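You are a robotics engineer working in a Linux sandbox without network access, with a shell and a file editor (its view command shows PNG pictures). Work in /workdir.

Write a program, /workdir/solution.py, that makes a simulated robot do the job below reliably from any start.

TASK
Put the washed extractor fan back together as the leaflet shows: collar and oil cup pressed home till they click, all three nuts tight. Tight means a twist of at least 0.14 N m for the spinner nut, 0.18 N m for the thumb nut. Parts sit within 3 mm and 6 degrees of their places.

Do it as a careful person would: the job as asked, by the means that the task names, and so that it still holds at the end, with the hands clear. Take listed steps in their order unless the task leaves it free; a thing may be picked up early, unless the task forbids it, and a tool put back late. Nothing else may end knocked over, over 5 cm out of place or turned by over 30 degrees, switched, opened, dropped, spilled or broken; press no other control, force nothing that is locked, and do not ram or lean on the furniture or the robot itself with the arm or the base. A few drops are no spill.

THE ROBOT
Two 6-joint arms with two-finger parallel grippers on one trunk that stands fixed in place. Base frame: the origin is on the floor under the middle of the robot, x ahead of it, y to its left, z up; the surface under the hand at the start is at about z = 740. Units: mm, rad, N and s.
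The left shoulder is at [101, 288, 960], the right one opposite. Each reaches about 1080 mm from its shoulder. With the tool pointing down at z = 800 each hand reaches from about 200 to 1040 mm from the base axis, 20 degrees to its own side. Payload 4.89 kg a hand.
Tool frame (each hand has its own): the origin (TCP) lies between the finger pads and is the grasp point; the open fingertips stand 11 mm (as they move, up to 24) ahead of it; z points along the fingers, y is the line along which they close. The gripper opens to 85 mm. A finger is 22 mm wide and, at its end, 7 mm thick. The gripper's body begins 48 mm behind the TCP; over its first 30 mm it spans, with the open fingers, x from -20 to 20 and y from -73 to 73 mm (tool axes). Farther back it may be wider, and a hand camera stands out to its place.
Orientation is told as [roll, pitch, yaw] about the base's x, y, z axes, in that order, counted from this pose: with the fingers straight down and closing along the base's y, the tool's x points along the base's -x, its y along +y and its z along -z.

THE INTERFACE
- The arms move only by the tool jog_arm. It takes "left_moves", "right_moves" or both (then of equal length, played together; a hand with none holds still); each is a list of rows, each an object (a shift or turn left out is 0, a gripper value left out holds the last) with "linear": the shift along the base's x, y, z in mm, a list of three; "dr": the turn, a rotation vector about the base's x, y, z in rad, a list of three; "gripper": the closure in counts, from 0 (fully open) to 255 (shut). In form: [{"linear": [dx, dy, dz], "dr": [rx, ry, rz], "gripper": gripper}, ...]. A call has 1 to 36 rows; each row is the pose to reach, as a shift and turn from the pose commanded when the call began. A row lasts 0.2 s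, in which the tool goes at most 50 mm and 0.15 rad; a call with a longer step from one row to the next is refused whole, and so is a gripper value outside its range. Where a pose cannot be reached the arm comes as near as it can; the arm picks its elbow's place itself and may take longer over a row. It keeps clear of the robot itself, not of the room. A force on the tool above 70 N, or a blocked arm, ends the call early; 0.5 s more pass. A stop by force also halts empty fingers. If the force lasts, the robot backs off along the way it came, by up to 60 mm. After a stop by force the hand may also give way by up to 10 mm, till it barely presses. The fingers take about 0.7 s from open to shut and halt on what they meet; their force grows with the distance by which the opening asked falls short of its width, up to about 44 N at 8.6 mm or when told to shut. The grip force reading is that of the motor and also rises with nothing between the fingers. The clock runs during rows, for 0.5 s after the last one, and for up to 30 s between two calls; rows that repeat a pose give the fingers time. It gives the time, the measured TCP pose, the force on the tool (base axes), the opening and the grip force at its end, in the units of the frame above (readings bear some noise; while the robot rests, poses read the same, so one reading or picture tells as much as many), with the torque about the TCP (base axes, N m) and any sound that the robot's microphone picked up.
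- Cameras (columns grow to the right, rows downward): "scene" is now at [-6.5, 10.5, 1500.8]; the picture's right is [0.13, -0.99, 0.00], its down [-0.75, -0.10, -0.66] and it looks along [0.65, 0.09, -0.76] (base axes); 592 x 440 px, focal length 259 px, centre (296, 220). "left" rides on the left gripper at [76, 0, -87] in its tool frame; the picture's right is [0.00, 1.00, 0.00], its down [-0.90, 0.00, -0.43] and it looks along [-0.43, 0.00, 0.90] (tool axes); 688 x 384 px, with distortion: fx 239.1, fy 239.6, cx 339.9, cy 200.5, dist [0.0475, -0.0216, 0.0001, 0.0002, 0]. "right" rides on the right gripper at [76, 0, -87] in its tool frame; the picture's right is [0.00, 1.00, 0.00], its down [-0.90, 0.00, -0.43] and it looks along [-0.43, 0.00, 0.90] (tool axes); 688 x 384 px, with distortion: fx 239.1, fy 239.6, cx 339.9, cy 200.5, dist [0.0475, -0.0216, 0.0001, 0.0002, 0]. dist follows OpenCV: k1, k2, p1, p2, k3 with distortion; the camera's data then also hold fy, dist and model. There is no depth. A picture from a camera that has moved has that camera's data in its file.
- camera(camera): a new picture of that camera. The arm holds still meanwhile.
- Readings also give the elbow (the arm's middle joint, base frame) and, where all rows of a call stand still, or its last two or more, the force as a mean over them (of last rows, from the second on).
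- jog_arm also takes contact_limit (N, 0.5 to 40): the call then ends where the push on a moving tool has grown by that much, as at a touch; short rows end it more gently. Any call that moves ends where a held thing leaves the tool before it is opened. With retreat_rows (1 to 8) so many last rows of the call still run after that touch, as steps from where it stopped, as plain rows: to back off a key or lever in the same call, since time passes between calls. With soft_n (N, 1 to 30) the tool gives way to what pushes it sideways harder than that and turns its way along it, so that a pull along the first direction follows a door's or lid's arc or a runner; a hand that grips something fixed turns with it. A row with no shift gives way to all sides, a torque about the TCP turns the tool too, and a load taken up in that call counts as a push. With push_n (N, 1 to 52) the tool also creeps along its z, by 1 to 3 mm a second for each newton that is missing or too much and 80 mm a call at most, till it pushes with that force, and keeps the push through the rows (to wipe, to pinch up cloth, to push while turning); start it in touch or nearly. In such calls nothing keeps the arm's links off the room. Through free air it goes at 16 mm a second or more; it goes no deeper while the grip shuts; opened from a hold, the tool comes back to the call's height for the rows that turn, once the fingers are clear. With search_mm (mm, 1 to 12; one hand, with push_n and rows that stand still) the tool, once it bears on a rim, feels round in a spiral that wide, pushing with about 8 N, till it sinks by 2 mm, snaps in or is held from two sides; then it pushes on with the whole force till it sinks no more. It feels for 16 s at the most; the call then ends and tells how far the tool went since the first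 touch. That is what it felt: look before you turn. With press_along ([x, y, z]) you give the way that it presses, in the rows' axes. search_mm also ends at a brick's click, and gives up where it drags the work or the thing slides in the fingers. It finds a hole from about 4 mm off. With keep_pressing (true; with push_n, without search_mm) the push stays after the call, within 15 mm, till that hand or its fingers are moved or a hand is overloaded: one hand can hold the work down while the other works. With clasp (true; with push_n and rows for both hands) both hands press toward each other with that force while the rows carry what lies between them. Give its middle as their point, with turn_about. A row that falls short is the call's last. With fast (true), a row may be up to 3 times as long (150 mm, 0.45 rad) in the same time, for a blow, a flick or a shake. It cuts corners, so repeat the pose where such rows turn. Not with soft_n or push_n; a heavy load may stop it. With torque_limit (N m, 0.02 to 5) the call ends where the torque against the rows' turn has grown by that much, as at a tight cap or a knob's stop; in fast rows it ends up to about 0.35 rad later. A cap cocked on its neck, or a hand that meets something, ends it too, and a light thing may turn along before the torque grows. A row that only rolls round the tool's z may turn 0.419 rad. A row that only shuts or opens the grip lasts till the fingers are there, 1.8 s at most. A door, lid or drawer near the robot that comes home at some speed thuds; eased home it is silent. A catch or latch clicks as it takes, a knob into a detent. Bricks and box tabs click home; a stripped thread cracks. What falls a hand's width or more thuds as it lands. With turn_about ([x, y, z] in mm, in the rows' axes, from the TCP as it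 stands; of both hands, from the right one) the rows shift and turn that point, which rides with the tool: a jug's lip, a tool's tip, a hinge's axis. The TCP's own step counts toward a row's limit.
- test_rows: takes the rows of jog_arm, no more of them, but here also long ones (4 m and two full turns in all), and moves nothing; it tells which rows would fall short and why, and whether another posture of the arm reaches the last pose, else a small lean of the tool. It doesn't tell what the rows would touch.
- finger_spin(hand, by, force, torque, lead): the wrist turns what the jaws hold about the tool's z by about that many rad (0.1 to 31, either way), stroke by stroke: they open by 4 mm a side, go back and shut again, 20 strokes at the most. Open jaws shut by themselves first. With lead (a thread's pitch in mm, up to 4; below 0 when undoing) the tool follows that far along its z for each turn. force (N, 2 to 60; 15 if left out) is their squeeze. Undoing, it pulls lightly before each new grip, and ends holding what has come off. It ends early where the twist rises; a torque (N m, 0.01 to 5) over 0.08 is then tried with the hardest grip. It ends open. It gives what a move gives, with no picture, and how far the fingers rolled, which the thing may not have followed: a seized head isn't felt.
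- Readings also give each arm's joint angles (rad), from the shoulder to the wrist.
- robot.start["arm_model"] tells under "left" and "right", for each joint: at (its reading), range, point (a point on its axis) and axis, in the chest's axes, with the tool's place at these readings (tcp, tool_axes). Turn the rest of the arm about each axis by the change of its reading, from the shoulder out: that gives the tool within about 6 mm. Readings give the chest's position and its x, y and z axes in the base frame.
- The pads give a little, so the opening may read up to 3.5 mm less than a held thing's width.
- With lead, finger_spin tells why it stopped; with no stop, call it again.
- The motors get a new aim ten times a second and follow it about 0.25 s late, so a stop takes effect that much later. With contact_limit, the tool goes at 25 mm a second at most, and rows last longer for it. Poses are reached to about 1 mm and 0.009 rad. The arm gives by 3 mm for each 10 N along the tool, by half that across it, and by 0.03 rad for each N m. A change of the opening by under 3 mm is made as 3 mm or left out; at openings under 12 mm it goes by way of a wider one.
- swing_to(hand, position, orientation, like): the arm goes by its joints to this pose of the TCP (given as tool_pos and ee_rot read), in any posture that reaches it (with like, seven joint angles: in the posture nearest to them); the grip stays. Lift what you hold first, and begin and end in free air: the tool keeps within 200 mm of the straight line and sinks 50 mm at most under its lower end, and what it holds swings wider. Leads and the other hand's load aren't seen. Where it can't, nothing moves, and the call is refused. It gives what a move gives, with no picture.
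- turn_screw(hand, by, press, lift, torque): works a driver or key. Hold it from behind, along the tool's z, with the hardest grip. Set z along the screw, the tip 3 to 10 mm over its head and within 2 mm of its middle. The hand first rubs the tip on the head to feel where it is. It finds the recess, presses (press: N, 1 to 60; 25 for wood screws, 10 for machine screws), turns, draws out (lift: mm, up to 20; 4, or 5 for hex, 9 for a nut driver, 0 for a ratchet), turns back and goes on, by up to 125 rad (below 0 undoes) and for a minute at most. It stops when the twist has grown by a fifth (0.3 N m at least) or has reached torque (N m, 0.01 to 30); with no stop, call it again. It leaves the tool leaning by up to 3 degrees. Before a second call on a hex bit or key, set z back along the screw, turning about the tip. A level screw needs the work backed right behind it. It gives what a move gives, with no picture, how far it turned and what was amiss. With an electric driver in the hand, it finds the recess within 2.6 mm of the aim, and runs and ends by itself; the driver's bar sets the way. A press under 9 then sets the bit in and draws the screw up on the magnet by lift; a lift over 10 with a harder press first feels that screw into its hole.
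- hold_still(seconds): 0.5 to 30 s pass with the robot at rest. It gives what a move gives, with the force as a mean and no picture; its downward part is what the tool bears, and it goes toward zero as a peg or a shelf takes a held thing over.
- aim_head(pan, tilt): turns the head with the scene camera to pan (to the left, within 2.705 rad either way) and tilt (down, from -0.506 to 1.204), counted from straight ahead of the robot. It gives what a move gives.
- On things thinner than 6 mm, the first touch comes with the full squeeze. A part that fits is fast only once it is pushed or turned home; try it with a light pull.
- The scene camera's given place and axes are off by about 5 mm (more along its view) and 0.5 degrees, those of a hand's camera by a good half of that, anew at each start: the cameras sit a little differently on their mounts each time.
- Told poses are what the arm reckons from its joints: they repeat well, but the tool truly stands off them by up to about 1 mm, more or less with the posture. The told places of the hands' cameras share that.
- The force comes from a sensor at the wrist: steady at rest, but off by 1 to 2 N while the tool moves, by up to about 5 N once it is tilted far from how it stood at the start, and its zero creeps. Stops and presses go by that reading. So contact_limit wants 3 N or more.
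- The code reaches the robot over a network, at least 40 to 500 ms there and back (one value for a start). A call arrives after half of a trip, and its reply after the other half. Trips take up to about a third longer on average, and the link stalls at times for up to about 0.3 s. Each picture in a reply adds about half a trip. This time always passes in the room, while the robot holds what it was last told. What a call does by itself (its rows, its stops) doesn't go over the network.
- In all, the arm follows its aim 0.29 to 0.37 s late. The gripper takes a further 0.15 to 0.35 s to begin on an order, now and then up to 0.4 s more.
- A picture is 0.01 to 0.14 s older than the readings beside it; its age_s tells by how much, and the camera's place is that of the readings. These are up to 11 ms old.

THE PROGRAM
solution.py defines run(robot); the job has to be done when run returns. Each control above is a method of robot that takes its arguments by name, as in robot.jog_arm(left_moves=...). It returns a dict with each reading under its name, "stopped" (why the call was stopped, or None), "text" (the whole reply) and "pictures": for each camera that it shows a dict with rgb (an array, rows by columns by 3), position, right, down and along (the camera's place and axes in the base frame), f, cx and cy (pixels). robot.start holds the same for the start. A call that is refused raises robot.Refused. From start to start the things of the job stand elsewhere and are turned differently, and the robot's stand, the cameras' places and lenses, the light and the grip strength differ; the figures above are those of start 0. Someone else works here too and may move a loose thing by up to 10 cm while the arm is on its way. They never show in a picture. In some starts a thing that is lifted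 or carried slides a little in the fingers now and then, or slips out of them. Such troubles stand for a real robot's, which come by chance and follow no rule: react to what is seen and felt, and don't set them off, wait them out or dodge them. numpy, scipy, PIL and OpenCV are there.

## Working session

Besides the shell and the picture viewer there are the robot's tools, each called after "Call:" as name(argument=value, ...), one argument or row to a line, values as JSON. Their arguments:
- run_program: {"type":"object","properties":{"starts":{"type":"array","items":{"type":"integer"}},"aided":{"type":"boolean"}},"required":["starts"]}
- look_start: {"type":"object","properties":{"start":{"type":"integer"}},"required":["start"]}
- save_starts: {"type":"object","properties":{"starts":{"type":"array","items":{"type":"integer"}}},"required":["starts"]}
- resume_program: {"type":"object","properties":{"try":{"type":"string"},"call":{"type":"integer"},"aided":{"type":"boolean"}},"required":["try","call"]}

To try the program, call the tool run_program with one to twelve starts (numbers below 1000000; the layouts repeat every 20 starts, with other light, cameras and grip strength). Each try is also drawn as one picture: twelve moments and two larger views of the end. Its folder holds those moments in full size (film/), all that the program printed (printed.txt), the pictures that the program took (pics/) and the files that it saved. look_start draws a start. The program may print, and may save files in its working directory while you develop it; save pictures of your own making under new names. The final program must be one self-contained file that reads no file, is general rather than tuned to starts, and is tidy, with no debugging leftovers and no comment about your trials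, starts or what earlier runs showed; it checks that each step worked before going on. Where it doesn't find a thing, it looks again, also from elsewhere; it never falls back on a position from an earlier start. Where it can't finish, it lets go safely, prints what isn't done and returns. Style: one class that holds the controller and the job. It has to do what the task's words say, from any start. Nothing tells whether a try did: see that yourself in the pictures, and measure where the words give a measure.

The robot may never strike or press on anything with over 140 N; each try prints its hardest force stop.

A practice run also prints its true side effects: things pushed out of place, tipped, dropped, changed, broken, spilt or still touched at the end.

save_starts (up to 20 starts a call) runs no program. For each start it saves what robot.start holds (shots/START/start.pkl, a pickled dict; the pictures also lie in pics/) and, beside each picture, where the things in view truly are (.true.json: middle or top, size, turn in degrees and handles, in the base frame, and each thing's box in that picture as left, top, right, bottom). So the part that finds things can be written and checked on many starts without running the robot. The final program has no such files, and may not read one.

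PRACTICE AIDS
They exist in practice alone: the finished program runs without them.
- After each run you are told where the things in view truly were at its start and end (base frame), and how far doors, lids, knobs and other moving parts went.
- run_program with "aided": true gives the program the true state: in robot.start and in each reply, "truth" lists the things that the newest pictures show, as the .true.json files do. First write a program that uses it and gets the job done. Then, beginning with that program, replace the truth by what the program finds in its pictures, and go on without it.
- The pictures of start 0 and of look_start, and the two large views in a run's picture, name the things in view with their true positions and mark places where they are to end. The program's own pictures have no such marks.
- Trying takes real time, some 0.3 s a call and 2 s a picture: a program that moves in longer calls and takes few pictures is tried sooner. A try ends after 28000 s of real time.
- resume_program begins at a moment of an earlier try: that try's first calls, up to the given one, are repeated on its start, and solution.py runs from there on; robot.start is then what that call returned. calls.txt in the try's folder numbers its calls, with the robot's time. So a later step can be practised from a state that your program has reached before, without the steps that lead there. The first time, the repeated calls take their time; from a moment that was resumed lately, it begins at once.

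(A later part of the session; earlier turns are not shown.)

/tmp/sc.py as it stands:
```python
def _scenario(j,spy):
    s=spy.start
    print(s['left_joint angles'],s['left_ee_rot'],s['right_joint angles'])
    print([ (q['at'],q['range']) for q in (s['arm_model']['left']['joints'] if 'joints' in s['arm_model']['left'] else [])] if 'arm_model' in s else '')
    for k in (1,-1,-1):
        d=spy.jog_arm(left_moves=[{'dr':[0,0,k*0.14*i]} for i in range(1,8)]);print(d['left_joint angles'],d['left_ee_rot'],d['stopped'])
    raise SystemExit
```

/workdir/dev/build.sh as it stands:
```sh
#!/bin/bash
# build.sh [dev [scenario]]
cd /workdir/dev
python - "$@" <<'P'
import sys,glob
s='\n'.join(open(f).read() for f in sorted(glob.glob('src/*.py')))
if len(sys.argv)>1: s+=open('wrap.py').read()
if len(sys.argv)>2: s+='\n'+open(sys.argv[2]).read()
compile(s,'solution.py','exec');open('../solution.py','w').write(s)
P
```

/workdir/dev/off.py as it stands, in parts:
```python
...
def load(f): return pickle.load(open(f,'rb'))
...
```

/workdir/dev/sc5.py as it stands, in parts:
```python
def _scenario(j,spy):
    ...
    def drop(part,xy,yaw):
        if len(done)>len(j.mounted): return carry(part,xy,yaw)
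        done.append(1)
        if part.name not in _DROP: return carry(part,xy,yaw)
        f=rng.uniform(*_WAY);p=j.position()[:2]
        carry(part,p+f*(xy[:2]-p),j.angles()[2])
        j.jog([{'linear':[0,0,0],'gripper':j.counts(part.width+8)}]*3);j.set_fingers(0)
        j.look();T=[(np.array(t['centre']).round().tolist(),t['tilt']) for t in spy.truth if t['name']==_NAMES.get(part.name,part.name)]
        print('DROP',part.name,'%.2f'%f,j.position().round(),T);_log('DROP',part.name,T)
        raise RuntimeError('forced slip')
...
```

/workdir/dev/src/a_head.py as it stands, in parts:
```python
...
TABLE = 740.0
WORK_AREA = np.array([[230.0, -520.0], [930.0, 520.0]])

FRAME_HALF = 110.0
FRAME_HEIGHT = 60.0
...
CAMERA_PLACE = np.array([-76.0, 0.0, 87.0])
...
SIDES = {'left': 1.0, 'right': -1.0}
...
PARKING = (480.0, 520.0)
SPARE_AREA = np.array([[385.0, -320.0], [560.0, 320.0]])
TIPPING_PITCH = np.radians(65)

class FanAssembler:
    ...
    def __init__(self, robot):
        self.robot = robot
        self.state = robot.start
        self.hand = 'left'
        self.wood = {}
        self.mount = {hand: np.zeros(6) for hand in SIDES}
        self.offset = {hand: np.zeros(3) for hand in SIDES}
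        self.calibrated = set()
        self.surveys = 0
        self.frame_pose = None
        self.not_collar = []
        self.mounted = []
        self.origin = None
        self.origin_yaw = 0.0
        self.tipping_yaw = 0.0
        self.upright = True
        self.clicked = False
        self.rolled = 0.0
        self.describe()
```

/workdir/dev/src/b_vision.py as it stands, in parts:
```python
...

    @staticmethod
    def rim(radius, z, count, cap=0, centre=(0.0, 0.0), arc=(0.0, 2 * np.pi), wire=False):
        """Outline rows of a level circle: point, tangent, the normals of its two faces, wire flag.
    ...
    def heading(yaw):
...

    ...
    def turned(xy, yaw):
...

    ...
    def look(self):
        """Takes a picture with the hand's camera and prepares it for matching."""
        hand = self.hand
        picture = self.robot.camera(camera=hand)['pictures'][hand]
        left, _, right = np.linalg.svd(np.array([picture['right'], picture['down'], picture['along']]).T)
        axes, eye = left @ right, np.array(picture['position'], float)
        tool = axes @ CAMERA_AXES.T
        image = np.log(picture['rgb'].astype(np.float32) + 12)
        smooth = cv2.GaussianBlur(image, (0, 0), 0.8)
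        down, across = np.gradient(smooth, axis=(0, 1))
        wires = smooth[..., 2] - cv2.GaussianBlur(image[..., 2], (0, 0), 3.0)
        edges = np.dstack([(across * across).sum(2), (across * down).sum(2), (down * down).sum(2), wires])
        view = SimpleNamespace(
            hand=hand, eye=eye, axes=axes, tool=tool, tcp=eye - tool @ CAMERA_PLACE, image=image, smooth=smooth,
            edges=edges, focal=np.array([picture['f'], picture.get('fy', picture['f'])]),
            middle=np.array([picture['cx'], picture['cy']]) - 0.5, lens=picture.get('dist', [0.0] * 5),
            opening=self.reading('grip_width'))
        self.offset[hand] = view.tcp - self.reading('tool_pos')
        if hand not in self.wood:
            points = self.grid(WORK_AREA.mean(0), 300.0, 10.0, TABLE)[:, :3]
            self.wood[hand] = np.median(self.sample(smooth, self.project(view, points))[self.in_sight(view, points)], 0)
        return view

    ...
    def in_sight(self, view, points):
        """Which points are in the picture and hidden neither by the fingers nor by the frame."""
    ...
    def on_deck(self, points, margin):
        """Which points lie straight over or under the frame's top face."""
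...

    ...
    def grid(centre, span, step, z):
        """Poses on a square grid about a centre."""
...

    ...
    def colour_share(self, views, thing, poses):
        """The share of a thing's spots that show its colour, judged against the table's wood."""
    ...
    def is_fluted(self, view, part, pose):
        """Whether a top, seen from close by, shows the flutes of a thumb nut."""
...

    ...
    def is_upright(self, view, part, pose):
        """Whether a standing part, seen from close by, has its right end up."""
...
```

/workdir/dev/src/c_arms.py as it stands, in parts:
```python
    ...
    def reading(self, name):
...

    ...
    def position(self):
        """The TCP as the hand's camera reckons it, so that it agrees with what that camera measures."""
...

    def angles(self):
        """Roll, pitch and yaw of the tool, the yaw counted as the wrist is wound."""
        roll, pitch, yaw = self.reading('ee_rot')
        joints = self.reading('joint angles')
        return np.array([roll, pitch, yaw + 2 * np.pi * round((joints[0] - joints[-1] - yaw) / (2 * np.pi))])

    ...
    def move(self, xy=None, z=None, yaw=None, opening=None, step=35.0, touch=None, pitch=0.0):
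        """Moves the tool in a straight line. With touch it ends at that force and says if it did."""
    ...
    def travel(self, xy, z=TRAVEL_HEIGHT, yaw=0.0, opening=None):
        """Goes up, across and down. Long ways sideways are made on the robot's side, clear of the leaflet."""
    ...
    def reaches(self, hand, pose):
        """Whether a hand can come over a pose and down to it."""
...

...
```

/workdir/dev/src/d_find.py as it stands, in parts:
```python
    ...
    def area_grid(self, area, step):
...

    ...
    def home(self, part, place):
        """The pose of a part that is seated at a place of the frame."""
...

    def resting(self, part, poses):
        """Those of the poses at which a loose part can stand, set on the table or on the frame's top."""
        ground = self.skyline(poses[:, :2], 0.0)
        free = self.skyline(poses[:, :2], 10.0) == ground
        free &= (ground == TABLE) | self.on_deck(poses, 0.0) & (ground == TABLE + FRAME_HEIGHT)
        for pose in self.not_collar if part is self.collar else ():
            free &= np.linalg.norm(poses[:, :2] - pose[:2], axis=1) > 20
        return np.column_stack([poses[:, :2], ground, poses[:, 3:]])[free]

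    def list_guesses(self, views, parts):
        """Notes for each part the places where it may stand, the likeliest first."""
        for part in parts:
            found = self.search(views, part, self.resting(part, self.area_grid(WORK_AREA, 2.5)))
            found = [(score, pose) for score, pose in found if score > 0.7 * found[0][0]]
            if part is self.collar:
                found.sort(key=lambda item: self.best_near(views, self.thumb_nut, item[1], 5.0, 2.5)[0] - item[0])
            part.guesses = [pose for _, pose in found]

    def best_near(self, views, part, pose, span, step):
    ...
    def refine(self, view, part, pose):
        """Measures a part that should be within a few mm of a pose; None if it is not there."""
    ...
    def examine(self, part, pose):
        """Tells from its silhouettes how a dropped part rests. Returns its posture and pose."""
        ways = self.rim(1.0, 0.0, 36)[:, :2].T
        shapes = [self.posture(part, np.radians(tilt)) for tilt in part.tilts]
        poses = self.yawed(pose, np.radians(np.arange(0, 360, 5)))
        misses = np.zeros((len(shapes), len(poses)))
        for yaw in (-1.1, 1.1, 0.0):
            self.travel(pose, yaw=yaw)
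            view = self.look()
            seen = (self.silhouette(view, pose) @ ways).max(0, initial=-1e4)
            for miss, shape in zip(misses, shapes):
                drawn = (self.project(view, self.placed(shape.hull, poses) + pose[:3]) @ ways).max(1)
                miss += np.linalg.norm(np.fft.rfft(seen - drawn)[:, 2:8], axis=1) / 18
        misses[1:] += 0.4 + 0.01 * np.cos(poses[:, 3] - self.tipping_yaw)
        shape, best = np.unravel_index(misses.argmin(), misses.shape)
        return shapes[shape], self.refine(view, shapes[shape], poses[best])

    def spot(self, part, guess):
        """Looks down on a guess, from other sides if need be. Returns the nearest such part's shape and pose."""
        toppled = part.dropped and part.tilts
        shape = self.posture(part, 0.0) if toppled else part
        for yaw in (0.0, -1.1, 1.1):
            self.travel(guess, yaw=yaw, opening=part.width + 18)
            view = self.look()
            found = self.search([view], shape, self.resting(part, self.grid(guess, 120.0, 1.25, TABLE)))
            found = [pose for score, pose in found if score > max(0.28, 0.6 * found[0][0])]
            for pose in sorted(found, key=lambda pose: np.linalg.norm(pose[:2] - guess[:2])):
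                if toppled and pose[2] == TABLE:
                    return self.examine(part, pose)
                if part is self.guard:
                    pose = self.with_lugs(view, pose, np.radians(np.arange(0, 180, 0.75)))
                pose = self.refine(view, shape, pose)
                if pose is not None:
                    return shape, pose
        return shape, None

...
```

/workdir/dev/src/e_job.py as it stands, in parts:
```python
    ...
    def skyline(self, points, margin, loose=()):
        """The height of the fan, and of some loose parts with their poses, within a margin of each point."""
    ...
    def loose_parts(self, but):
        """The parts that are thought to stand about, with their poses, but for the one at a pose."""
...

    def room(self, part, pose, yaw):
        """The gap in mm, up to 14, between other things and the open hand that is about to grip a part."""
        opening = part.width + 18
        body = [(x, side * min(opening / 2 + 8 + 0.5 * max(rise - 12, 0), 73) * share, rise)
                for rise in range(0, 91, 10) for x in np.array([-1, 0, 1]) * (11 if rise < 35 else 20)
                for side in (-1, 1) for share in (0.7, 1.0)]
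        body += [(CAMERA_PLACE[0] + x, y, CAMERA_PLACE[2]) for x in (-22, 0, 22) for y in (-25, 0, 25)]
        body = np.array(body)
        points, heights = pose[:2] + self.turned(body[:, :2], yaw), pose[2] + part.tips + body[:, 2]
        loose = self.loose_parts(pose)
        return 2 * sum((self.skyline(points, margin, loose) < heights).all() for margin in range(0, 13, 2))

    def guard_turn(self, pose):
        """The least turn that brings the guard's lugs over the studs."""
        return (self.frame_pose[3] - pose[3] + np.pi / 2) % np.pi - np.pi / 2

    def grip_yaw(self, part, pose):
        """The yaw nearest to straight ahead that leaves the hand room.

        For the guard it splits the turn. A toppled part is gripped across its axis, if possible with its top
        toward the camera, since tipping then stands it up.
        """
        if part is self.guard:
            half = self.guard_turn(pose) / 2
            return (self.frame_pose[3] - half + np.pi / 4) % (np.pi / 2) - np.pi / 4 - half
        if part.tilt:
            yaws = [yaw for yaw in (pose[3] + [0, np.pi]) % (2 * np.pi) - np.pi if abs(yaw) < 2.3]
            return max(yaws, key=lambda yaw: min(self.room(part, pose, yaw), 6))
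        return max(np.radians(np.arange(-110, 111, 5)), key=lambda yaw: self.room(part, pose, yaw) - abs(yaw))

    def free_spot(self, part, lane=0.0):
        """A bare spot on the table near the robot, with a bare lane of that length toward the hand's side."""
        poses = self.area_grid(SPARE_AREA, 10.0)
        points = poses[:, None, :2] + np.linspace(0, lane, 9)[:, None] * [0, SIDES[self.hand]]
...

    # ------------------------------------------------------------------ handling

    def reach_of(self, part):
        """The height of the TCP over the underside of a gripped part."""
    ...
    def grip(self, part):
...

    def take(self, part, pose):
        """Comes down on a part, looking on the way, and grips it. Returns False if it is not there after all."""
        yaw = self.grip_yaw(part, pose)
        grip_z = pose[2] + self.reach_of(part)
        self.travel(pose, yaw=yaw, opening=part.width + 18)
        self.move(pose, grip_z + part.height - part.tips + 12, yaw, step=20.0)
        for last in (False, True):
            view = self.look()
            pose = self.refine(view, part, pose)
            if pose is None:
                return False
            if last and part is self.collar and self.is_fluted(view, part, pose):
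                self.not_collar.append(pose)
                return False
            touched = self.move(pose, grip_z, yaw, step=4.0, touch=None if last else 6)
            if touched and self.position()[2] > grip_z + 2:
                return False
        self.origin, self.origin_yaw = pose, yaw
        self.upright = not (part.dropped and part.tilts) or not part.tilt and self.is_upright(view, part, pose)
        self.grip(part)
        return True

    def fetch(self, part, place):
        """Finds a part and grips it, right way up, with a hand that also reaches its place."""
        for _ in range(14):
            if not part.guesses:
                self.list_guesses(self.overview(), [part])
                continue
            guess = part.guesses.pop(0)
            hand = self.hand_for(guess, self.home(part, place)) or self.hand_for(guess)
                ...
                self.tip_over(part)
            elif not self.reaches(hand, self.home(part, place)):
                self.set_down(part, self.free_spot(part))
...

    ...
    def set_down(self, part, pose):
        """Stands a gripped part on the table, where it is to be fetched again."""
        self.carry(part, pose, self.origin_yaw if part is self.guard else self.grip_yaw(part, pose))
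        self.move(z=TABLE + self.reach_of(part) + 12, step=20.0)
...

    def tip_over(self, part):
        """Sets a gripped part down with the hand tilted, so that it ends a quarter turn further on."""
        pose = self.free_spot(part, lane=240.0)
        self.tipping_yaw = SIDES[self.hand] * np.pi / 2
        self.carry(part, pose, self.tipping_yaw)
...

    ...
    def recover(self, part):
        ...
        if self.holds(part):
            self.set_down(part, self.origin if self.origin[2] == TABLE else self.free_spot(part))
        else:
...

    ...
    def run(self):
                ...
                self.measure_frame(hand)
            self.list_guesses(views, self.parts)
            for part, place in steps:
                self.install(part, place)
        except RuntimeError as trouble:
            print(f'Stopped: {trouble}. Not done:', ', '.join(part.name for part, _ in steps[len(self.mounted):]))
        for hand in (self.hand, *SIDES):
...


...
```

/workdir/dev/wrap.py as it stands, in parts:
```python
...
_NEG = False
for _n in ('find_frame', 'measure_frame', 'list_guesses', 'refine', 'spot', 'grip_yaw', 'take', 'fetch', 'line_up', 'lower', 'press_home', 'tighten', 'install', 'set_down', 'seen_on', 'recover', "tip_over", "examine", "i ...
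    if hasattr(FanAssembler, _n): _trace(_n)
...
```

```bash
cd /workdir/dev; cat > ed.py <<'E'
V='src/b_vision.py';F='src/d_find.py';J='src/e_job.py';A='src/a_head.py';C='src/c_arms.py'
def sub(f,a,b):
    s=open(f).read(); assert s.count(a)==1,(f,a,s.count(a)); open(f,'w').write(s.replace(a,b))
def between(f,a,b,new):
    s=open(f).read();i=s.index(a);j=s.index(b,i) if b else len(s);open(f,'w').write(s[:i]+new+s[j:])
E
python - <<'E'
from ed import *
sub(C,"(joints[0] - joints[-1] - yaw)","(joints[-1] - joints[0] - yaw)")
sub(A,"WORK_AREA = np.array([[230.0,","WORK_AREA = np.array([[190.0,")
sub(A,"        self.frame_pose = None\n","        self.first_views = []\n        self.first_places = []\n        self.frame_pose = None\n")
sub(V,"points = self.grid(WORK_AREA.mean(0), 300.0, 10.0, TABLE)[:, :3]","points = self.area_grid(BARE_AREA, 10.0)[:, :3]")
sub(A,"SPARE_AREA =","BARE_AREA = np.array([[280.0, -300.0], [880.0, 300.0]])\nSPARE_AREA =")
between(F,'    def resting(self','    def list_guesses','''    def resting(self, part, poses):
        """Those of the poses at which a loose part can stand, set on the table or on the frame's top.

        What has stood there in the part's colour since the first survey, and is no part, belongs to others.
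        """
        ground = self.skyline(poses[:, :2], 0.0)
        free = self.skyline(poses[:, :2], 10.0) == ground
        free &= (ground == TABLE) | self.on_deck(poses, 0.0) & (ground == TABLE + FRAME_HEIGHT)
        for pose in self.not_collar if part is self.collar else ():
            free &= np.linalg.norm(poses[:, :2] - pose[:2], axis=1) > 20
        ours = self.colour_share(self.first_views, part, poses) < 0.25
        for pose, radius in self.first_places:
            ours |= np.linalg.norm(poses[:, :2] - pose[:2], axis=1) < radius + 40
        return np.column_stack([poses[:, :2], ground, poses[:, 3:]])[free & ours]

''')
sub(F,"        return shapes[shape], self.refine(view, shapes[shape], poses[best])","        return shapes[shape], self.best_near([view], shapes[shape], poses[best], 10.0, 0.6)[1]")
sub(F,'''                if toppled and pose[2] == TABLE:
                    return self.examine(part, pose)
''','''                if toppled and pose[2] == TABLE:
                    return self.examine(part, pose)
''')
sub(J,'''            self.list_guesses(views, self.parts)
''','''            self.list_guesses(views, self.parts)
            self.first_views = views
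            self.first_places = [(pose, part.radius) for part in self.parts for pose in part.guesses]
            self.first_places.append((self.frame_pose, 1.5 * FRAME_HALF))
''')
between(J,"        if part.tilt:\n            yaws","    def free_spot",'''        if part.tilt:
            yaws = (pose[3] + np.array([0, np.pi])) % (2 * np.pi) - np.pi
            return max(yaws, key=lambda yaw: min(self.room(part, pose, yaw), 6) if self.can_turn(yaw) else -1)
        yaws = filter(self.can_turn, np.radians(np.arange(-110, 111, 5)))
        return max(yaws, key=lambda yaw: self.room(part, pose, yaw) - abs(yaw))

''')
sub(C,'''    @staticmethod
    def tip_lead''','''    def can_turn(self, yaw):
        """Whether the wrist can take the upright tool to a yaw where it is now."""
        return abs(yaw) < 2.3 and abs(yaw + self.reading('joint angles')[0]) < 2.9

    @staticmethod
    def tip_lead''')
between(J,"    def take(self","    def fetch(",'''    def take(self, part, pose):
        """Comes down on a part and grips it. Returns False if it is not there after all.

        It looks at the part on the way, unless the frame hides it.
        """
        yaw = self.grip_yaw(part, pose)
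        grip_z = pose[2] + self.reach_of(part)
        self.upright = not part.tilt
        self.travel(pose, yaw=yaw, opening=part.width + 18)
        for z in (grip_z + part.height - part.tips + 12, grip_z):
            if self.move(pose, z, yaw, step=4.0, touch=6) and self.position()[2] > z + 2:
                return False
            view = self.look()
            if not self.in_sight(view, pose[:3] + self.rim(8.0, part.height, 8)[:, :3]).all():
                continue
            pose = self.refine(view, part, pose)
            if pose is None:
                return False
            if z == grip_z and part is self.collar and self.is_fluted(view, part, pose):
                self.not_collar.append(pose)
                return False
            if z == grip_z and part.dropped and part.tilts and not part.tilt:
                self.upright = self.is_upright(view, part, pose)
        self.move(pose, grip_z, yaw, step=4.0)
        self.origin, self.origin_yaw = pose, yaw
        self.grip(part)
        return True

''')
E
grep -n "count = int" -B3 -A3 src/c_arms.py
(cat sc5.py; echo "_DROP=('collar','spinner nut','oil cup','thumb nut');_WAY=(0,0.15)") > /tmp/sc.py; sed -i 's/        if len(done)>len(j.mounted): return/        if len(done)>len(j.mounted) or not j.upright: return/' sc5.py /tmp/sc.py;  ./build.sh dev /tmp/sc.py
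```

```text
44-        start, begin = self.position(), self.angles()
45-        shift = np.r_[start[:2] if xy is None else xy[:2], start[2] if z is None else z] - start
46-        turn = np.array([0.0, pitch, begin[2] if yaw is None else yaw]) - begin
47:        count = int(np.clip(np.ceil(max(np.linalg.norm(shift) / step, np.linalg.norm(turn) / 0.14)), 1, 35))
48-        rows = []
49-        for share in np.minimum(np.arange(1, count + 2) / count, 1):
50-            rotation = Rotation.from_euler('xyz', begin + share * turn) * Rotation.from_euler('xyz', begin).inv()
```

Call:
run_program(
  starts=[2,3,7,19],
  aided=true,
)

```text
start 2: the program ran to its end; ended at 1146 s after 449 calls; force stops 0; side effects: none; picture: runs/024_start2/film.png
truly, at the start (base frame, mm): fan frame middle [596.0, 95.0, 785.0], turned -85.0 degrees; fan propeller middle [663.0, -196.0, 756.0], turned -33.0 degrees; fan guard middle [719.0, 361.0, 774.0], turned -83.0 degrees; shaft collar middle [758.0, -29.0, 746.0], turned -107.0 degrees; spinner nut middle [426.0, 89.0, 753.0], turned -75.0 degrees; oil cup middle [404.0, -274.0, 755.0], turned -36.0 degrees; thumb nut middle [464.0, 290.0, 750.0], turned 90.0 degrees; thumb nut middle [362.0, 75.0, 750.0], turned 41.0 degrees; brass nut middle [507.0, 560.0, 749.0], turned -90.0 degrees; brass nut middle [587.0, 560.0, 749.0], turned -90.0 degrees; cross bar middle [547.0, 630.0, 748.0], turned 0.0 degrees; radish round middle [422.0, 746.0, 757.0], turned -90.0 degrees
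truly, at the end (base frame, mm): fan frame middle [595.0, 96.0, 785.0], turned -85.0 degrees; fan propeller middle [597.0, 97.0, 802.0], turned -33.0 degrees; fan guard middle [594.0, 96.0, 834.0], turned -85.0 degrees; spinner nut middle [595.0, 96.0, 831.0], turned -68.0 degrees; oil cup middle [516.0, 1.0, 815.0], turned -43.0 degrees; thumb nut middle [693.0, 14.0, 815.0], turned 66.0 degrees; thumb nut middle [497.0, 177.0, 815.0], turned 30.0 degrees; omelette dish middle [512.0, -525.0, 758.0], turned 110.0 degrees; brass nut middle [507.0, 560.0, 749.0], turned -90.0 degrees; chestnut dish middle [512.0, -440.0, 758.0], turned -50.0 degrees; fish cake dish middle [512.0, -610.0, 758.0], turned 30.0 degrees; roe dish middle [597.0, -525.0, 758.0], turned -130.0 degrees; brass nut middle [587.0, 560.0, 749.0], turned -90.0 degrees; lotus root dish middle [597.0, -440.0, 758.0], turned -170.0 degrees; cross bar middle [547.0, 630.0, 748.0], turned 0.0 degrees; bean dish middle [597.0, -610.0, 758.0], turned -90.0 degrees
EVENT 47 92.3 thud None [742.6, -16.7, 865.3]
DROP collar 0.10 [743. -18. 866.] [([741.0, -17.0, 746.0], 0)]
Mishap: forced slip.
EVENT 150 245.0 thud None [437.8, 89.7, 868.1]
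DROP spinner nut 0.07 [438.  89. 868.] [([435.0, 86.0, 753.0], 0)]
Mishap: forced slip.
DROP oil cup 0.02 [ 407. -271.  890.] [([406.0, -270.0, 755.0], 0)]
Mishap: forced slip.
EVENT 269 569.3 None stopped in row 6 (right hand): the held thing left the tool; the commanded pose  [518.0, 0.0, 854.3]
EVENT 324 646.0 thud None [467.2, 287.4, 905.5]
DROP thumb nut 0.01 [467. 287. 905.] [([464.0, 284.0, 750.0], 0), ([362.0, 75.0, 750.0], 0)]
Mishap: forced slip.
EVENT 399 915.9 thud None [379.9, 89.6, 905.2]
DROP thumb nut 0.13 [380.  89. 905.] [([693.0, 14.0, 815.0], 0), ([380.0, 89.0, 750.0], 0)]
Mishap: forced slip.

start 3: the program ran to its end; ended at 1014 s after 459 calls; force stops 0; side effects: none; picture: runs/024_start3/film.png
truly, at the start (base frame, mm): fan frame middle [635.0, 54.0, 785.0], turned -80.0 degrees; fan propeller middle [603.0, -262.0, 756.0], turned -29.0 degrees; fan guard middle [751.0, 409.0, 774.0], turned 74.0 degrees; shaft collar middle [428.0, 38.0, 746.0], turned -123.0 degrees; spinner nut middle [429.0, -258.0, 753.0], turned -85.0 degrees; oil cup middle [422.0, 107.0, 755.0], turned -148.0 degrees; thumb nut middle [327.0, 113.0, 750.0], turned 16.0 degrees; thumb nut middle [390.0, 281.0, 750.0], turned 69.0 degrees; brass nut middle [587.0, 560.0, 749.0], turned -90.0 degrees; brass nut middle [507.0, 560.0, 749.0], turned -90.0 degrees; chestnut dish middle [512.0, -440.0, 758.0], turned -50.0 degrees; lotus root dish middle [597.0, -440.0, 758.0], turned -170.0 degrees; leaflet middle [891.0, -13.0, 873.0], turned -87.0 degrees; prawn dish middle [682.0, -440.0, 758.0], turned 70.0 degrees; cross bar middle [547.0, 630.0, 748.0], turned 0.0 degrees
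truly, at the end (base frame, mm): fan frame middle [635.0, 54.0, 785.0], turned -80.0 degrees; fan propeller middle [637.0, 56.0, 802.0], turned -29.0 degrees; fan guard middle [635.0, 55.0, 834.0], turned 100.0 degrees; oil cup middle [565.0, -47.0, 815.0], turned 18.0 degrees; thumb nut middle [325.0, 114.0, 750.0], turned 16.0 degrees; thumb nut middle [409.0, 11.0, 754.0], turned 180.0 degrees; brass nut middle [507.0, 560.0, 749.0], turned -90.0 degrees; brass nut middle [587.0, 560.0, 749.0], turned -90.0 degrees; cross bar middle [547.0, 630.0, 748.0], turned 0.0 degrees; radish round middle [422.0, 746.0, 757.0], turned -90.0 degrees; press tub middle [547.0, 820.0, 799.0], turned -90.0 degrees; small cutting board middle [422.0, 820.0, 743.0], turned -90.0 degrees; pressing plate middle [675.0, 820.0, 760.0], turned -90.0 degrees
EVENT 48 111.1 thud None [432.9, 38.0, 865.4]
DROP collar 0.02 [433.  38. 865.] [([433.0, 34.0, 746.0], 0)]
Mishap: forced slip.
DROP spinner nut 0.10 [ 451. -225.  868.] [([456.0, -216.0, 753.0], 0)]
Mishap: forced slip.
EVENT 227 590.6 thud None [430.4, 98.4, 891.1]
DROP oil cup 0.06 [430.  99. 891.] [([401.0, 255.0, 755.0], 90)]
Mishap: forced slip.
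EVENT 385 887.2 thud None [411.2, 265.7, 905.2]
DROP thumb nut 0.06 [411. 266. 905.] [([325.0, 114.0, 750.0], 0), ([406.0, 324.0, 750.0], 180)]
Mishap: forced slip.
Mishap: the right hand fell short of its aim.
Mishap: the right hand fell short of its aim.
Mishap: the right hand fell short of its aim.
Mishap: the right hand fell short of its aim.
Stopped: the thumb nut could not be put on. Not done: thumb nut, thumb nut
The right hand could not be parked: the right hand fell short of its aim.
The right hand could not be parked: the right hand fell short of its aim.

start 7: the program ran to its end; ended at 3045 s after 1632 calls; force stops 0; side effects: none; picture: runs/024_start7/film.png
truly, at the start (base frame, mm): fan frame middle [604.0, 42.0, 785.0], turned -89.0 degrees; fan propeller middle [654.0, -240.0, 756.0], turned 171.0 degrees; fan guard middle [517.0, 310.0, 774.0], turned -110.0 degrees; shaft collar middle [391.0, -190.0, 746.0], turned 15.0 degrees; spinner nut middle [535.0, -167.0, 753.0], turned 88.0 degrees; oil cup middle [418.0, -23.0, 755.0], turned 87.0 degrees; thumb nut middle [442.0, -104.0, 750.0], turned 30.0 degrees; thumb nut middle [564.0, -109.0, 750.0], turned -163.0 degrees; lotus root dish middle [597.0, -440.0, 758.0], turned -170.0 degrees; chestnut dish middle [512.0, -440.0, 758.0], turned -50.0 degrees; prawn dish middle [682.0, -440.0, 758.0], turned 70.0 degrees; leaflet middle [881.0, -7.0, 873.0], turned -93.0 degrees; roe dish middle [597.0, -525.0, 758.0], turned -130.0 degrees; omelette dish middle [512.0, -525.0, 758.0], turned 110.0 degrees; pea dish middle [682.0, -525.0, 758.0], turned -10.0 degrees; brass nut middle [587.0, 560.0, 749.0], turned -90.0 degrees
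truly, at the end (base frame, mm): fan frame middle [605.0, 43.0, 785.0], turned -89.0 degrees; fan propeller middle [604.0, 40.0, 802.0], turned 170.0 degrees; fan guard middle [604.0, 43.0, 834.0], turned -89.0 degrees; spinner nut middle [605.0, 43.0, 831.0], turned 64.0 degrees; oil cup middle [520.0, -46.0, 815.0], turned 83.0 degrees; thumb nut middle [483.0, -50.0, 750.0], turned 31.0 degrees; thumb nut middle [697.0, -45.0, 815.0], turned 87.0 degrees; omelette dish middle [512.0, -525.0, 758.0], turned 110.0 degrees; brass nut middle [507.0, 560.0, 749.0], turned -90.0 degrees; chestnut dish middle [512.0, -440.0, 758.0], turned -50.0 degrees; fish cake dish middle [512.0, -610.0, 758.0], turned 30.0 degrees; roe dish middle [597.0, -525.0, 758.0], turned -130.0 degrees; brass nut middle [587.0, 560.0, 749.0], turned -90.0 degrees; lotus root dish middle [597.0, -440.0, 758.0], turned -170.0 degrees; cross bar middle [547.0, 630.0, 748.0], turned 0.0 degrees; bean dish middle [597.0, -610.0, 758.0], turned -90.0 degrees
EVENT 46 107.2 thud None [410.1, -171.7, 865.7]
DROP collar 0.08 [ 410. -173.  866.] [([409.0, -172.0, 746.0], 0)]
Mishap: forced slip.
EVENT 145 277.9 thud None [541.4, -147.5, 867.9]
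DROP spinner nut 0.09 [ 541. -148.  868.] [([541.0, -148.0, 753.0], 0)]
Mishap: forced slip.
EVENT 217 559.6 thud None [426.7, -26.4, 890.2]
DROP oil cup 0.09 [427. -27. 890.] [([427.0, -26.0, 755.0], 0)]
Mishap: forced slip.
EVENT 316 731.5 thud None [462.8, -100.8, 905.3]
DROP thumb nut 0.08 [ 463. -101.  905.] [([462.0, 20.0, 750.0], 0), ([564.0, -109.0, 750.0], 0)]
Mishap: forced slip.
EVENT 507 1223.3 thud None [464.7, 26.6, 905.5]
DROP thumb nut 0.07 [465.  26. 905.] [([483.0, -50.0, 750.0], 0), ([695.0, -46.0, 815.0], 0)]
Mishap: forced slip.
Mishap: the thumb nut could not be picked up.
Mishap: the thumb nut could not be picked up.
Mishap: the thumb nut could not be picked up.
Mishap: the thumb nut could not be picked up.
Stopped: the thumb nut could not be put on. Not done: thumb nut

start 19: the program ran to its end; ended at 504 s after 247 calls; force stops 0; side effects: fan spinner is still touched; picture: runs/024_start19/film.png
truly, at the start (base frame, mm): fan frame middle [449.0, -139.0, 785.0], turned 171.0 degrees; fan propeller middle [741.0, -334.0, 756.0], turned -90.0 degrees; fan guard middle [623.0, 184.0, 774.0], turned 173.0 degrees; shaft collar middle [634.0, -266.0, 746.0], turned 111.0 degrees; spinner nut middle [522.0, -410.0, 753.0], turned -155.0 degrees; oil cup middle [746.0, -184.0, 755.0], turned -82.0 degrees; thumb nut middle [471.0, 65.0, 750.0], turned -137.0 degrees; thumb nut middle [729.0, -110.0, 750.0], turned 149.0 degrees; chestnut dish middle [562.0, -590.0, 758.0], turned -50.0 degrees; lotus root dish middle [647.0, -590.0, 758.0], turned -170.0 degrees; omelette dish middle [562.0, -675.0, 758.0], turned 110.0 degrees; prawn dish middle [732.0, -590.0, 758.0], turned 70.0 degrees
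truly, at the end (base frame, mm): fan frame middle [449.0, -139.0, 785.0], turned 171.0 degrees; fan propeller middle [452.0, -139.0, 802.0], turned -84.0 degrees; fan guard middle [623.0, 184.0, 774.0], turned 173.0 degrees; shaft collar middle [449.0, -139.0, 780.0], turned 104.0 degrees; spinner nut middle [438.0, -524.0, 990.0], turned -76.0 degrees; oil cup middle [746.0, -184.0, 755.0], turned -82.0 degrees; thumb nut middle [471.0, 65.0, 750.0], turned -137.0 degrees; thumb nut middle [729.0, -110.0, 750.0], turned 149.0 degrees; radish round middle [472.0, 596.0, 757.0], turned -90.0 degrees; cross bar middle [597.0, 480.0, 748.0], turned 0.0 degrees; chestnut dish middle [562.0, -590.0, 758.0], turned -50.0 degrees; brass nut middle [557.0, 410.0, 749.0], turned -90.0 degrees; small cutting board middle [472.0, 670.0, 743.0], turned -90.0 degrees; press tub middle [597.0, 670.0, 799.0], turned -90.0 degrees; omelette dish middle [562.0, -675.0, 758.0], turned 110.0 degrees; brass nut middle [637.0, 410.0, 749.0], turned -90.0 degrees
EVENT 49 116.6 thud None [633.2, -265.3, 866.1]
DROP collar 0.01 [ 632. -267.  866.] [([633.0, -265.0, 746.0], 0)]
Mishap: forced slip.
EVENT 147 301.8 thud None [515.6, -386.1, 868.3]
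DROP spinner nut 0.09 [ 515. -387.  868.] [([512.0, -437.0, 752.0], 180)]
Mishap: forced slip.
Mishap: stopped in row 4 (right hand): the arm was blocked (forearm on something outside); the commanded pose is now the measured one.
Mishap: stopped in row 3 (right hand): the arm was blocked (forearm on something outside); the commanded pose is now the measured one.
Mishap: the right hand fell short of its aim.
Mishap: the right hand fell short of its aim.
Stopped: the right hand fell short of its aim. Not done: spinner nut, oil cup, guard, thumb nut, thumb nut
The right hand could not be parked: the right hand fell short of its aim.
The right hand could not be parked: the right hand fell short of its aim.
```

```bash
cd /workdir/runs; echo == 3; cut -c1-210 024_start3/log.txt | sed -n '/DROP thumb/,$p' | grep -v -E "refine|finger_spin|push_n|contact_limit" | head -24; echo == 7; cut -c1-210 024_start7/log.txt | tac | sed '/DROP thumb/q' | tac | grep -v -E "finger_spin|push_n|measure_frame" | head -16; echo == 19;  cut -c1-230 024_start19/log.txt | sed -n '/DROP spinner/,$p' | grep -v -E "refine|finger_spin|push_n" | head -24
```

```text
== 3
DROP thumb nut [([325.0, 114.0, 750.0], 0), ([406.0, 324.0, 750.0], 180)]
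   #387 p97 line_up (thumb nut [740.  -17.2 804.5 280.4]) RAISED forced slip
   #389 p97 t893 recover l (thumb nut) -> None 
   #393 p98 t901 measure_frame r (right) -> None [635.7  54.  740.  280.6] err [ 0.7 -0. ]
   #400 p100 t912 seen_on r (thumb nut) -> None  TRUTH [([325.0, 114.0, 750.0], 0), ([406.0, 324.0, 750.0], 180)]
   #408 p101 t920 measure_frame r (right) -> None [635.7  54.1 740.  280.6] err [0.7 0.1]
   #417 p105 t938 examine r (thumb nut) -> (thumb nut [404.1 322.1 740.   70. ]) 
   #417 p105 t938 spot r (thumb nut) -> (thumb nut [404.1 322.1 740.   70. ])  TRUTH [([325.0, 114.0, 750.0], 0), ([406.0, 324.0, 750.0], 180)]
   #418 p105 t938 grip_yaw r (thumb nut) -> 0.00 
   #423 p107 t951 is_upright r (view thumb nut) -> False 
   #425 p107 t956 take r (thumb nut) -> True 
   #425 p107 t956 free_spot r (thumb nut) -> [412.5   0.  740.    0. ] 
   #433 p107 t978 tip_over r (thumb nut) -> None 
   #438 p107 measure_frame (right) RAISED the right hand fell short of its aim
   #438 p107 fetch (thumb nut [90. 90.]) RAISED the right hand fell short of its aim
   #440 p107 t988 recover r (thumb nut) -> None 
   #443 p107 measure_frame (right) RAISED the right hand fell short of its aim
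   #445 p107 t994 recover r (thumb nut) -> None 
   #448 p107 measure_frame (right) RAISED the right hand fell short of its aim
   #450 p107 t1002 recover r (thumb nut) -> None 
   #453 p107 measure_frame (right) RAISED the right hand fell short of its aim
   #455 p107 t1009 recover r (thumb nut) -> None 
   #455 p107 install (thumb nut [90. 90.]) RAISED the thumb nut could not be put on
cpu 33.056160016
== 7
DROP thumb nut [([483.0, -50.0, 750.0], 0), ([695.0, -46.0, 815.0], 0)]
   #509 p133 line_up (thumb nut [512.2 130.6 804.5 270.9]) RAISED forced slip
   #511 p133 t1229 recover r (thumb nut) -> None 
   #521 p136 t1246 seen_on l (thumb nut) -> None  TRUTH [([483.0, -50.0, 750.0], 0), ([695.0, -46.0, 815.0], 0)]
   #535 p141 t1267 examine l (thumb nut) -> (thumb nut [484.  -50.4 740.  195. ]) 
   #535 p141 t1267 spot l (thumb nut) -> (thumb nut [484.  -50.4 740.  195. ])  TRUTH [([483.0, -50.0, 750.0], 0), ([695.0, -46.0, 815.0], 0)]
   #536 p141 t1267 grip_yaw l (thumb nut) -> 0.00 
      #538 jog_arm t1275 {'contact_limit': 6} [484.2, -50.4, 821.7] [0.002, -0.004, 0.004] F [0.1, 0.8, 1.5] w 44.8 stopped in row 25 (left hand): touch None 
   #538 p141 t1275 take l (thumb nut) -> False 
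   #553 p146 t1296 examine l (thumb nut) -> (thumb nut [483.4 -50.4 740.    0. ]) 
   #553 p146 t1296 spot l (thumb nut) -> (thumb nut [483.4 -50.4 740.    0. ])  TRUTH [([483.0, -50.0, 750.0], 0), ([695.0, -46.0, 815.0], 0)]
   #554 p146 t1296 grip_yaw l (thumb nut) -> 0.00 
      #556 jog_arm t1305 {'contact_limit': 6} [483.0, -50.1, 795.9] [0.0, 0.002, 0.0] F [0.3, 0.5, -0.1] w 44.8 None None 
   #557 p147 t1305 refine l (view thumb nut) -> [483.8 -49.6 740.    0. ] s 0.43 fr 0.10 in [  1.    0.5 -56. ] err [0.8 0.4 0. ] yaw -31.0 tilt 0
      #558 jog_arm t1308 {'contact_limit': 6} [483.8, -50.2, 783.0] [0.002, 0.0, 0.0] F [0.0, 0.8, 0.5] w 44.8 stopped in row 6 (left hand): touch None 
   #558 p147 t1308 take l (thumb nut) -> False 
== 19
DROP spinner nut [([512.0, -437.0, 752.0], 180)]
   #149 p36 line_up (spinner nut [ 448.  -140.3  818.   170.7]) RAISED forced slip
   #151 p36 t309 recover r (spinner nut) -> None 
   #155 p37 t314 measure_frame r (right) -> None [ 448.3 -140.3  740.   170.7] err [-0.7 -1.3]
   #160 p39 t322 seen_on r (spinner nut) -> None  TRUTH [([512.0, -437.0, 752.0], 180)]
   #165 p40 t327 measure_frame r (right) -> None [ 448.  -140.3  740.   170.7] err [-1.  -1.3]
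   #175 p44 t347 examine r (spinner nut) -> (spinner nut [ 512.4 -438.3  740.    45. ]) 
   #175 p44 t347 spot r (spinner nut) -> (spinner nut [ 512.4 -438.3  740.    45. ])  TRUTH [([512.0, -437.0, 752.0], 180)]
   #176 p44 t347 grip_yaw r (spinner nut) -> 0.00 
      #178 jog_arm t357 {'contact_limit': 6} [513.7, -436.6, 799.3] [-0.004, 0.0, 0.005] F [-0.1, -0.5, 0.8] w 51.2 None None 
      #180 jog_arm t360 {'contact_limit': 6} [514.4, -437.0, 769.1] [0.005, 0.0, -0.003] F [-0.3, -0.4, 0.0] w 51.2 None None 
   #181 p46 t360 is_upright r (view spinner nut) -> False 
   #183 p46 t364 take r (spinner nut) -> True 
   #183 p46 t364 free_spot r (spinner nut) -> [392.5 290.  740.    0. ] 
      #188 jog_arm t379 {} [393.5, 291.3, 849.1] [0.014, 1.136, -1.556] F [-6.4, 0.8, 4.3] w 32.8 stopped in row 4 (right hand): the arm was blocked (forearm on something outside) None 
   #188 p46 tip_over (spinner nut) RAISED stopped in row 4 (right hand): the arm was blocked (forearm on something outside); the commanded pose is now the measured one
   #188 p46 fetch (spinner nut [0. 0.]) RAISED stopped in row 4 (right hand): the arm was blocked (forearm on something outside); the commanded pose is now the measured one
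   #188 p46 t379 grip_yaw r (spinner nut) -> 0.00 
      #193 jog_arm t397 {'contact_limit': 4} [515.5, -437.3, 769.1] [0.007, 0.0, 0.0] F [0.1, -0.7, 1.4] w 32.5 stopped in row 12 (right hand): touch None 
   #195 p46 t401 set_down r (spinner nut) -> None 
   #195 p46 t401 recover r (spinner nut) -> None 
   #199 p47 t407 measure_frame r (right) -> None [ 448.  -140.2  740.   170.7] err [-1.  -1.2]
   #205 p49 t415 seen_on r (spinner nut) -> None  TRUTH [([511.0, -437.0, 752.0], 180)]
   #210 p50 t421 measure_frame r (right) -> None [ 448.2 -140.5  740.   170.7] err [-0.8 -1.5]
```

```bash
cd /workdir/dev; python -c "
import pickle;s=pickle.load(open('/workdir/shots/0/start.pkl','rb'));m=s['arm_model']['right'];print(m['axis'],m['range'],m['point'])"
python - <<'E'
from ed import *
sub(C,'''        joints = self.reading('joint angles')
        return np.array([roll, pitch, yaw + 2 * np.pi * round((joints[-1] - joints[0] - yaw) / (2 * np.pi))])''','''        joints = SIDES[self.hand] * np.array(self.reading('joint angles'))
        return np.array([roll, pitch, yaw + 2 * np.pi * round((joints[-1] - joints[0] - yaw) / (2 * np.pi))])''')
sub(C,"abs(yaw + self.reading('joint angles')[0]) < 2.9","abs(SIDES[self.hand] * yaw + self.reading('joint angles')[0]) < 2.9")
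sub(A,"SPARE_AREA = np.array([[385.0, -320.0], [560.0, 320.0]])\nTIPPING_PITCH = np.radians(65)","SPARE_AREA = np.array([[385.0, -360.0], [560.0, 360.0]])\nTIPPING_YAW = 1.2\nTIPPING_PITCH = np.radians(65)")
sub(A,"        self.upright = True\n","        self.upright = True\n        self.centred = True\n")
between(J,"    def room(self","    def guard_turn",'''    def room(self, part, pose, yaw, shift):
        """The gap in mm, up to 14, between other things and the open hand that is about to grip a part.

        The hand is shifted along its heading, across the line on which the fingers close.
        """
        opening = part.width + 18
        body = [(x, side * min(opening / 2 + 8 + 0.5 * max(rise - 12, 0), 73) * share, rise)
                for rise in range(0, 91, 10) for x in np.array([-1, 0, 1]) * (11 if rise < 35 else 20)
                for side in (-1, 1) for share in (0.7, 1.0)]
        body += [(CAMERA_PLACE[0] + x, y, CAMERA_PLACE[2]) for x in (-22, 0, 22) for y in (-25, 0, 25)]
        body = np.array(body) + [shift, 0, 0]
        points, heights = pose[:2] + self.turned(body[:, :2], yaw), pose[2] + part.tips + body[:, 2]
        loose = self.loose_parts(pose)
        return 2 * sum((self.skyline(points, margin, loose) < heights).all() for margin in range(-2, 15, 2)) - 4

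''')
between(J,"    def grip_yaw(self","    # ------------------------------------------------------------------ handling",'''    def grip_plan(self, part, pose):
        """The yaw nearest to straight ahead that leaves the hand room, and a shift where no yaw does.

        For the guard the yaw splits the turn. A toppled part is gripped across its axis, if possible with its
        top toward the camera, since tipping then stands it up.
        """
        if part is self.guard:
            half = self.guard_turn(pose) / 2
            return (self.frame_pose[3] - half + np.pi / 4) % (np.pi / 2) - np.pi / 4 - half, 0.0
        if part.tilt:
            yaws, enough = (pose[3] + np.array([0, np.pi])) % (2 * np.pi) - np.pi, 6
        else:
            yaws, enough = sorted(np.radians(np.arange(-110, 111, 5)), key=abs), 14
        for shifts in ([0.0], [-5.0, 5.0, -9.0, 9.0]):
            plans = [(yaw, shift) for shift in shifts for yaw in yaws if self.can_turn(yaw)]
            rooms = [min(self.room(part, pose, *plan), enough) for plan in plans]
            if max(rooms) >= 2:
                break
        return plans[np.argmax(rooms)]

    def free_spot(self, part, tipping=False):
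        """A bare spot on the table near the robot.

        For tipping it lies on the hand's side, where the wrist stays high, with a bare lane for the tilted hand.
        """
        side = SIDES[self.hand]
        poses = self.area_grid(SPARE_AREA, 10.0)
        poses = poses[side * poses[:, 1] > -30] if tipping else poses
        lane = np.linspace(0, 240 * tipping, 9)[:, None] * self.heading(side * TIPPING_YAW)[:2]
        points, loose = poses[:, None, :2] + lane, self.loose_parts(self.origin)
        room = sum((self.skyline(points, part.radius + margin, loose) == TABLE).all(1) for margin in range(0, 71, 10))
        return poses[(room - np.linalg.norm(poses[:, :2] - [SPARE_AREA[0, 0] + 30, 0], axis=1) / 200).argmax()]

''')
sub(J,"        yaw = self.grip_yaw(part, pose)\n        grip_z","        yaw, shift = self.grip_plan(part, pose)\n        aside = np.r_[shift * self.heading(yaw), 0.0]\n        grip_z")
sub(J,"self.upright = not part.tilt\n        self.travel(pose, yaw","self.upright, self.centred = not part.tilt, not shift\n        self.travel(pose + aside, yaw")
sub(J,"if self.move(pose, z, yaw, step=4.0","if self.move(pose + aside, z, yaw, step=4.0")
sub(J,"        self.move(pose, grip_z, yaw, step=4.0)\n","        self.move(pose + aside, grip_z, yaw, step=4.0)\n")
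sub(J,"elif not self.reaches(hand, self.home(part, place)):","elif not self.centred or not self.reaches(hand, self.home(part, place)):")
sub(J,"self.grip_yaw(part, pose))","self.grip_plan(part, pose)[0])")
sub(J,"self.free_spot(part, lane=240.0)","self.free_spot(part, tipping=True)")
sub(J,"SIDES[self.hand] * np.pi / 2","SIDES[self.hand] * TIPPING_YAW")
sub(J,"self.set_down(part, self.origin if self.origin[2] == TABLE else self.free_spot(part))","self.set_down(part, self.origin if self.origin[2] == TABLE and self.centred else self.free_spot(part))")
E
sed -i "s/'grip_yaw'/'grip_plan'/" wrap.py; grep -n "grip_yaw" src/*; sed -n '/^26[5-9] /p' ../runs/024_start2/all.txt | cut -c1-250
```

```text
[[0.0, 0.0, 1.0], [-0.4035, 0.915, 0.0], [0.0, 0.0, 0.0], [-0.4035, 0.915, 0.0], [0.4035, -0.915, 0.0], [-0.915, -0.4035, -0.001], [0.0012, -0.0002, -1.0]] [[-2.96706, 2.96706], [-1.65806, 1.95477], [0.0, 0.0], [0.03491, 2.86234], [-1.15192, 4.76475], [-2.96706, 2.96706], [-3.05433, 3.05433]] [[60.0, -420.0, 0.0], [4.3, -293.7, 0.0], [4.3, -293.7, 0.0], [163.6, -366.7, 408.8], [517.2, -210.7, 343.5], [466.0, -94.5, 343.5], [557.6, -54.2, 243.6]]
265 jog_arm {}  [-0.3 -0.4 24.4] 559.5 right [517.9, 0.1, 863.9] [-0.002, -0.002, 0.0] [0.8, -0.3, -0.1] [0.03, 0.09, -0.02] 46.0 [0.525, 0.468, 0.0, 1.74, 2.21, 1.573, 0.525] None None
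266 jog_arm {}  [] 561.1 right [517.9, 0.1, 863.9] [-0.002, -0.002, 0.0] [1.0, -0.3, 0.2] [0.03, 0.11, -0.02] 20.0 [0.525, 0.468, 0.0, 1.74, 2.21, 1.573, 0.525] None None
267 jog_arm {'contact_limit': 4}  [ -0.2  -0.1 -12.1] 563.6 right [517.7, -0.0, 855.2] [-0.002, -0.002, 0.0] [1.1, -0.1, 2.0] [0.02, 0.14, -0.01] 20.4 [0.525, 0.48, 0.0, 1.749, 2.229, 1.573, 0.525] stopped in row 9 (right hand): the force on the tool
268 jog_arm {'push_n': 22}  [0. 0. 0.] 567.6 right [518.3, 0.2, 853.3] [0.001, -0.007, 0.002] [-1.7, -1.3, 20.4] [-0.02, 0.24, 0.01] 21.2 [0.525, 0.483, 0.0, 1.754, 2.244, 1.573, 0.524] None snap
269 jog_arm {'push_n': 2}  [0. 0. 0.] 569.3 right [518.0, 0.0, 854.3] [0.002, -0.005, 0.0] [0.6, -0.8, 1.0] [0.03, 0.06, -0.01] 20.4 [0.525, 0.482, 0.0, 1.752, 2.238, 1.573, 0.525] stopped in row 6 (right hand): the held thing left the tool; the comm
```

```bash
cd /workdir/dev; sed -i "s/        j.jog(\[{'linear':\[0,0,0\],'gripper'/        if _PITCH and part.tilts: j.move(pitch=rng.uniform(*_PITCH))\n&/" sc5.py; (cat sc5.py; echo "_DROP=('spinner nut','oil cup','thumb nut');_WAY=(0,0.1);_PITCH=(0.2,0.8)") > /tmp/sc.py;  ./build.sh dev /tmp/sc.py; cat > sum.sh <<'E'
#!/bin/bash
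# sum.sh run : the recovery story of a run
grep -E "DROP|examine|tip_over|set_down|RAISED|is_upright|install|take .*False|spot .*None" /workdir/runs/$1/log.txt | grep -v "forced slip" | sed -E 's/ +/ /g; s/TRUTH//' | cut -c1-${2:-170}
E
chmod +x sum.sh
```

```text
(no output)
```

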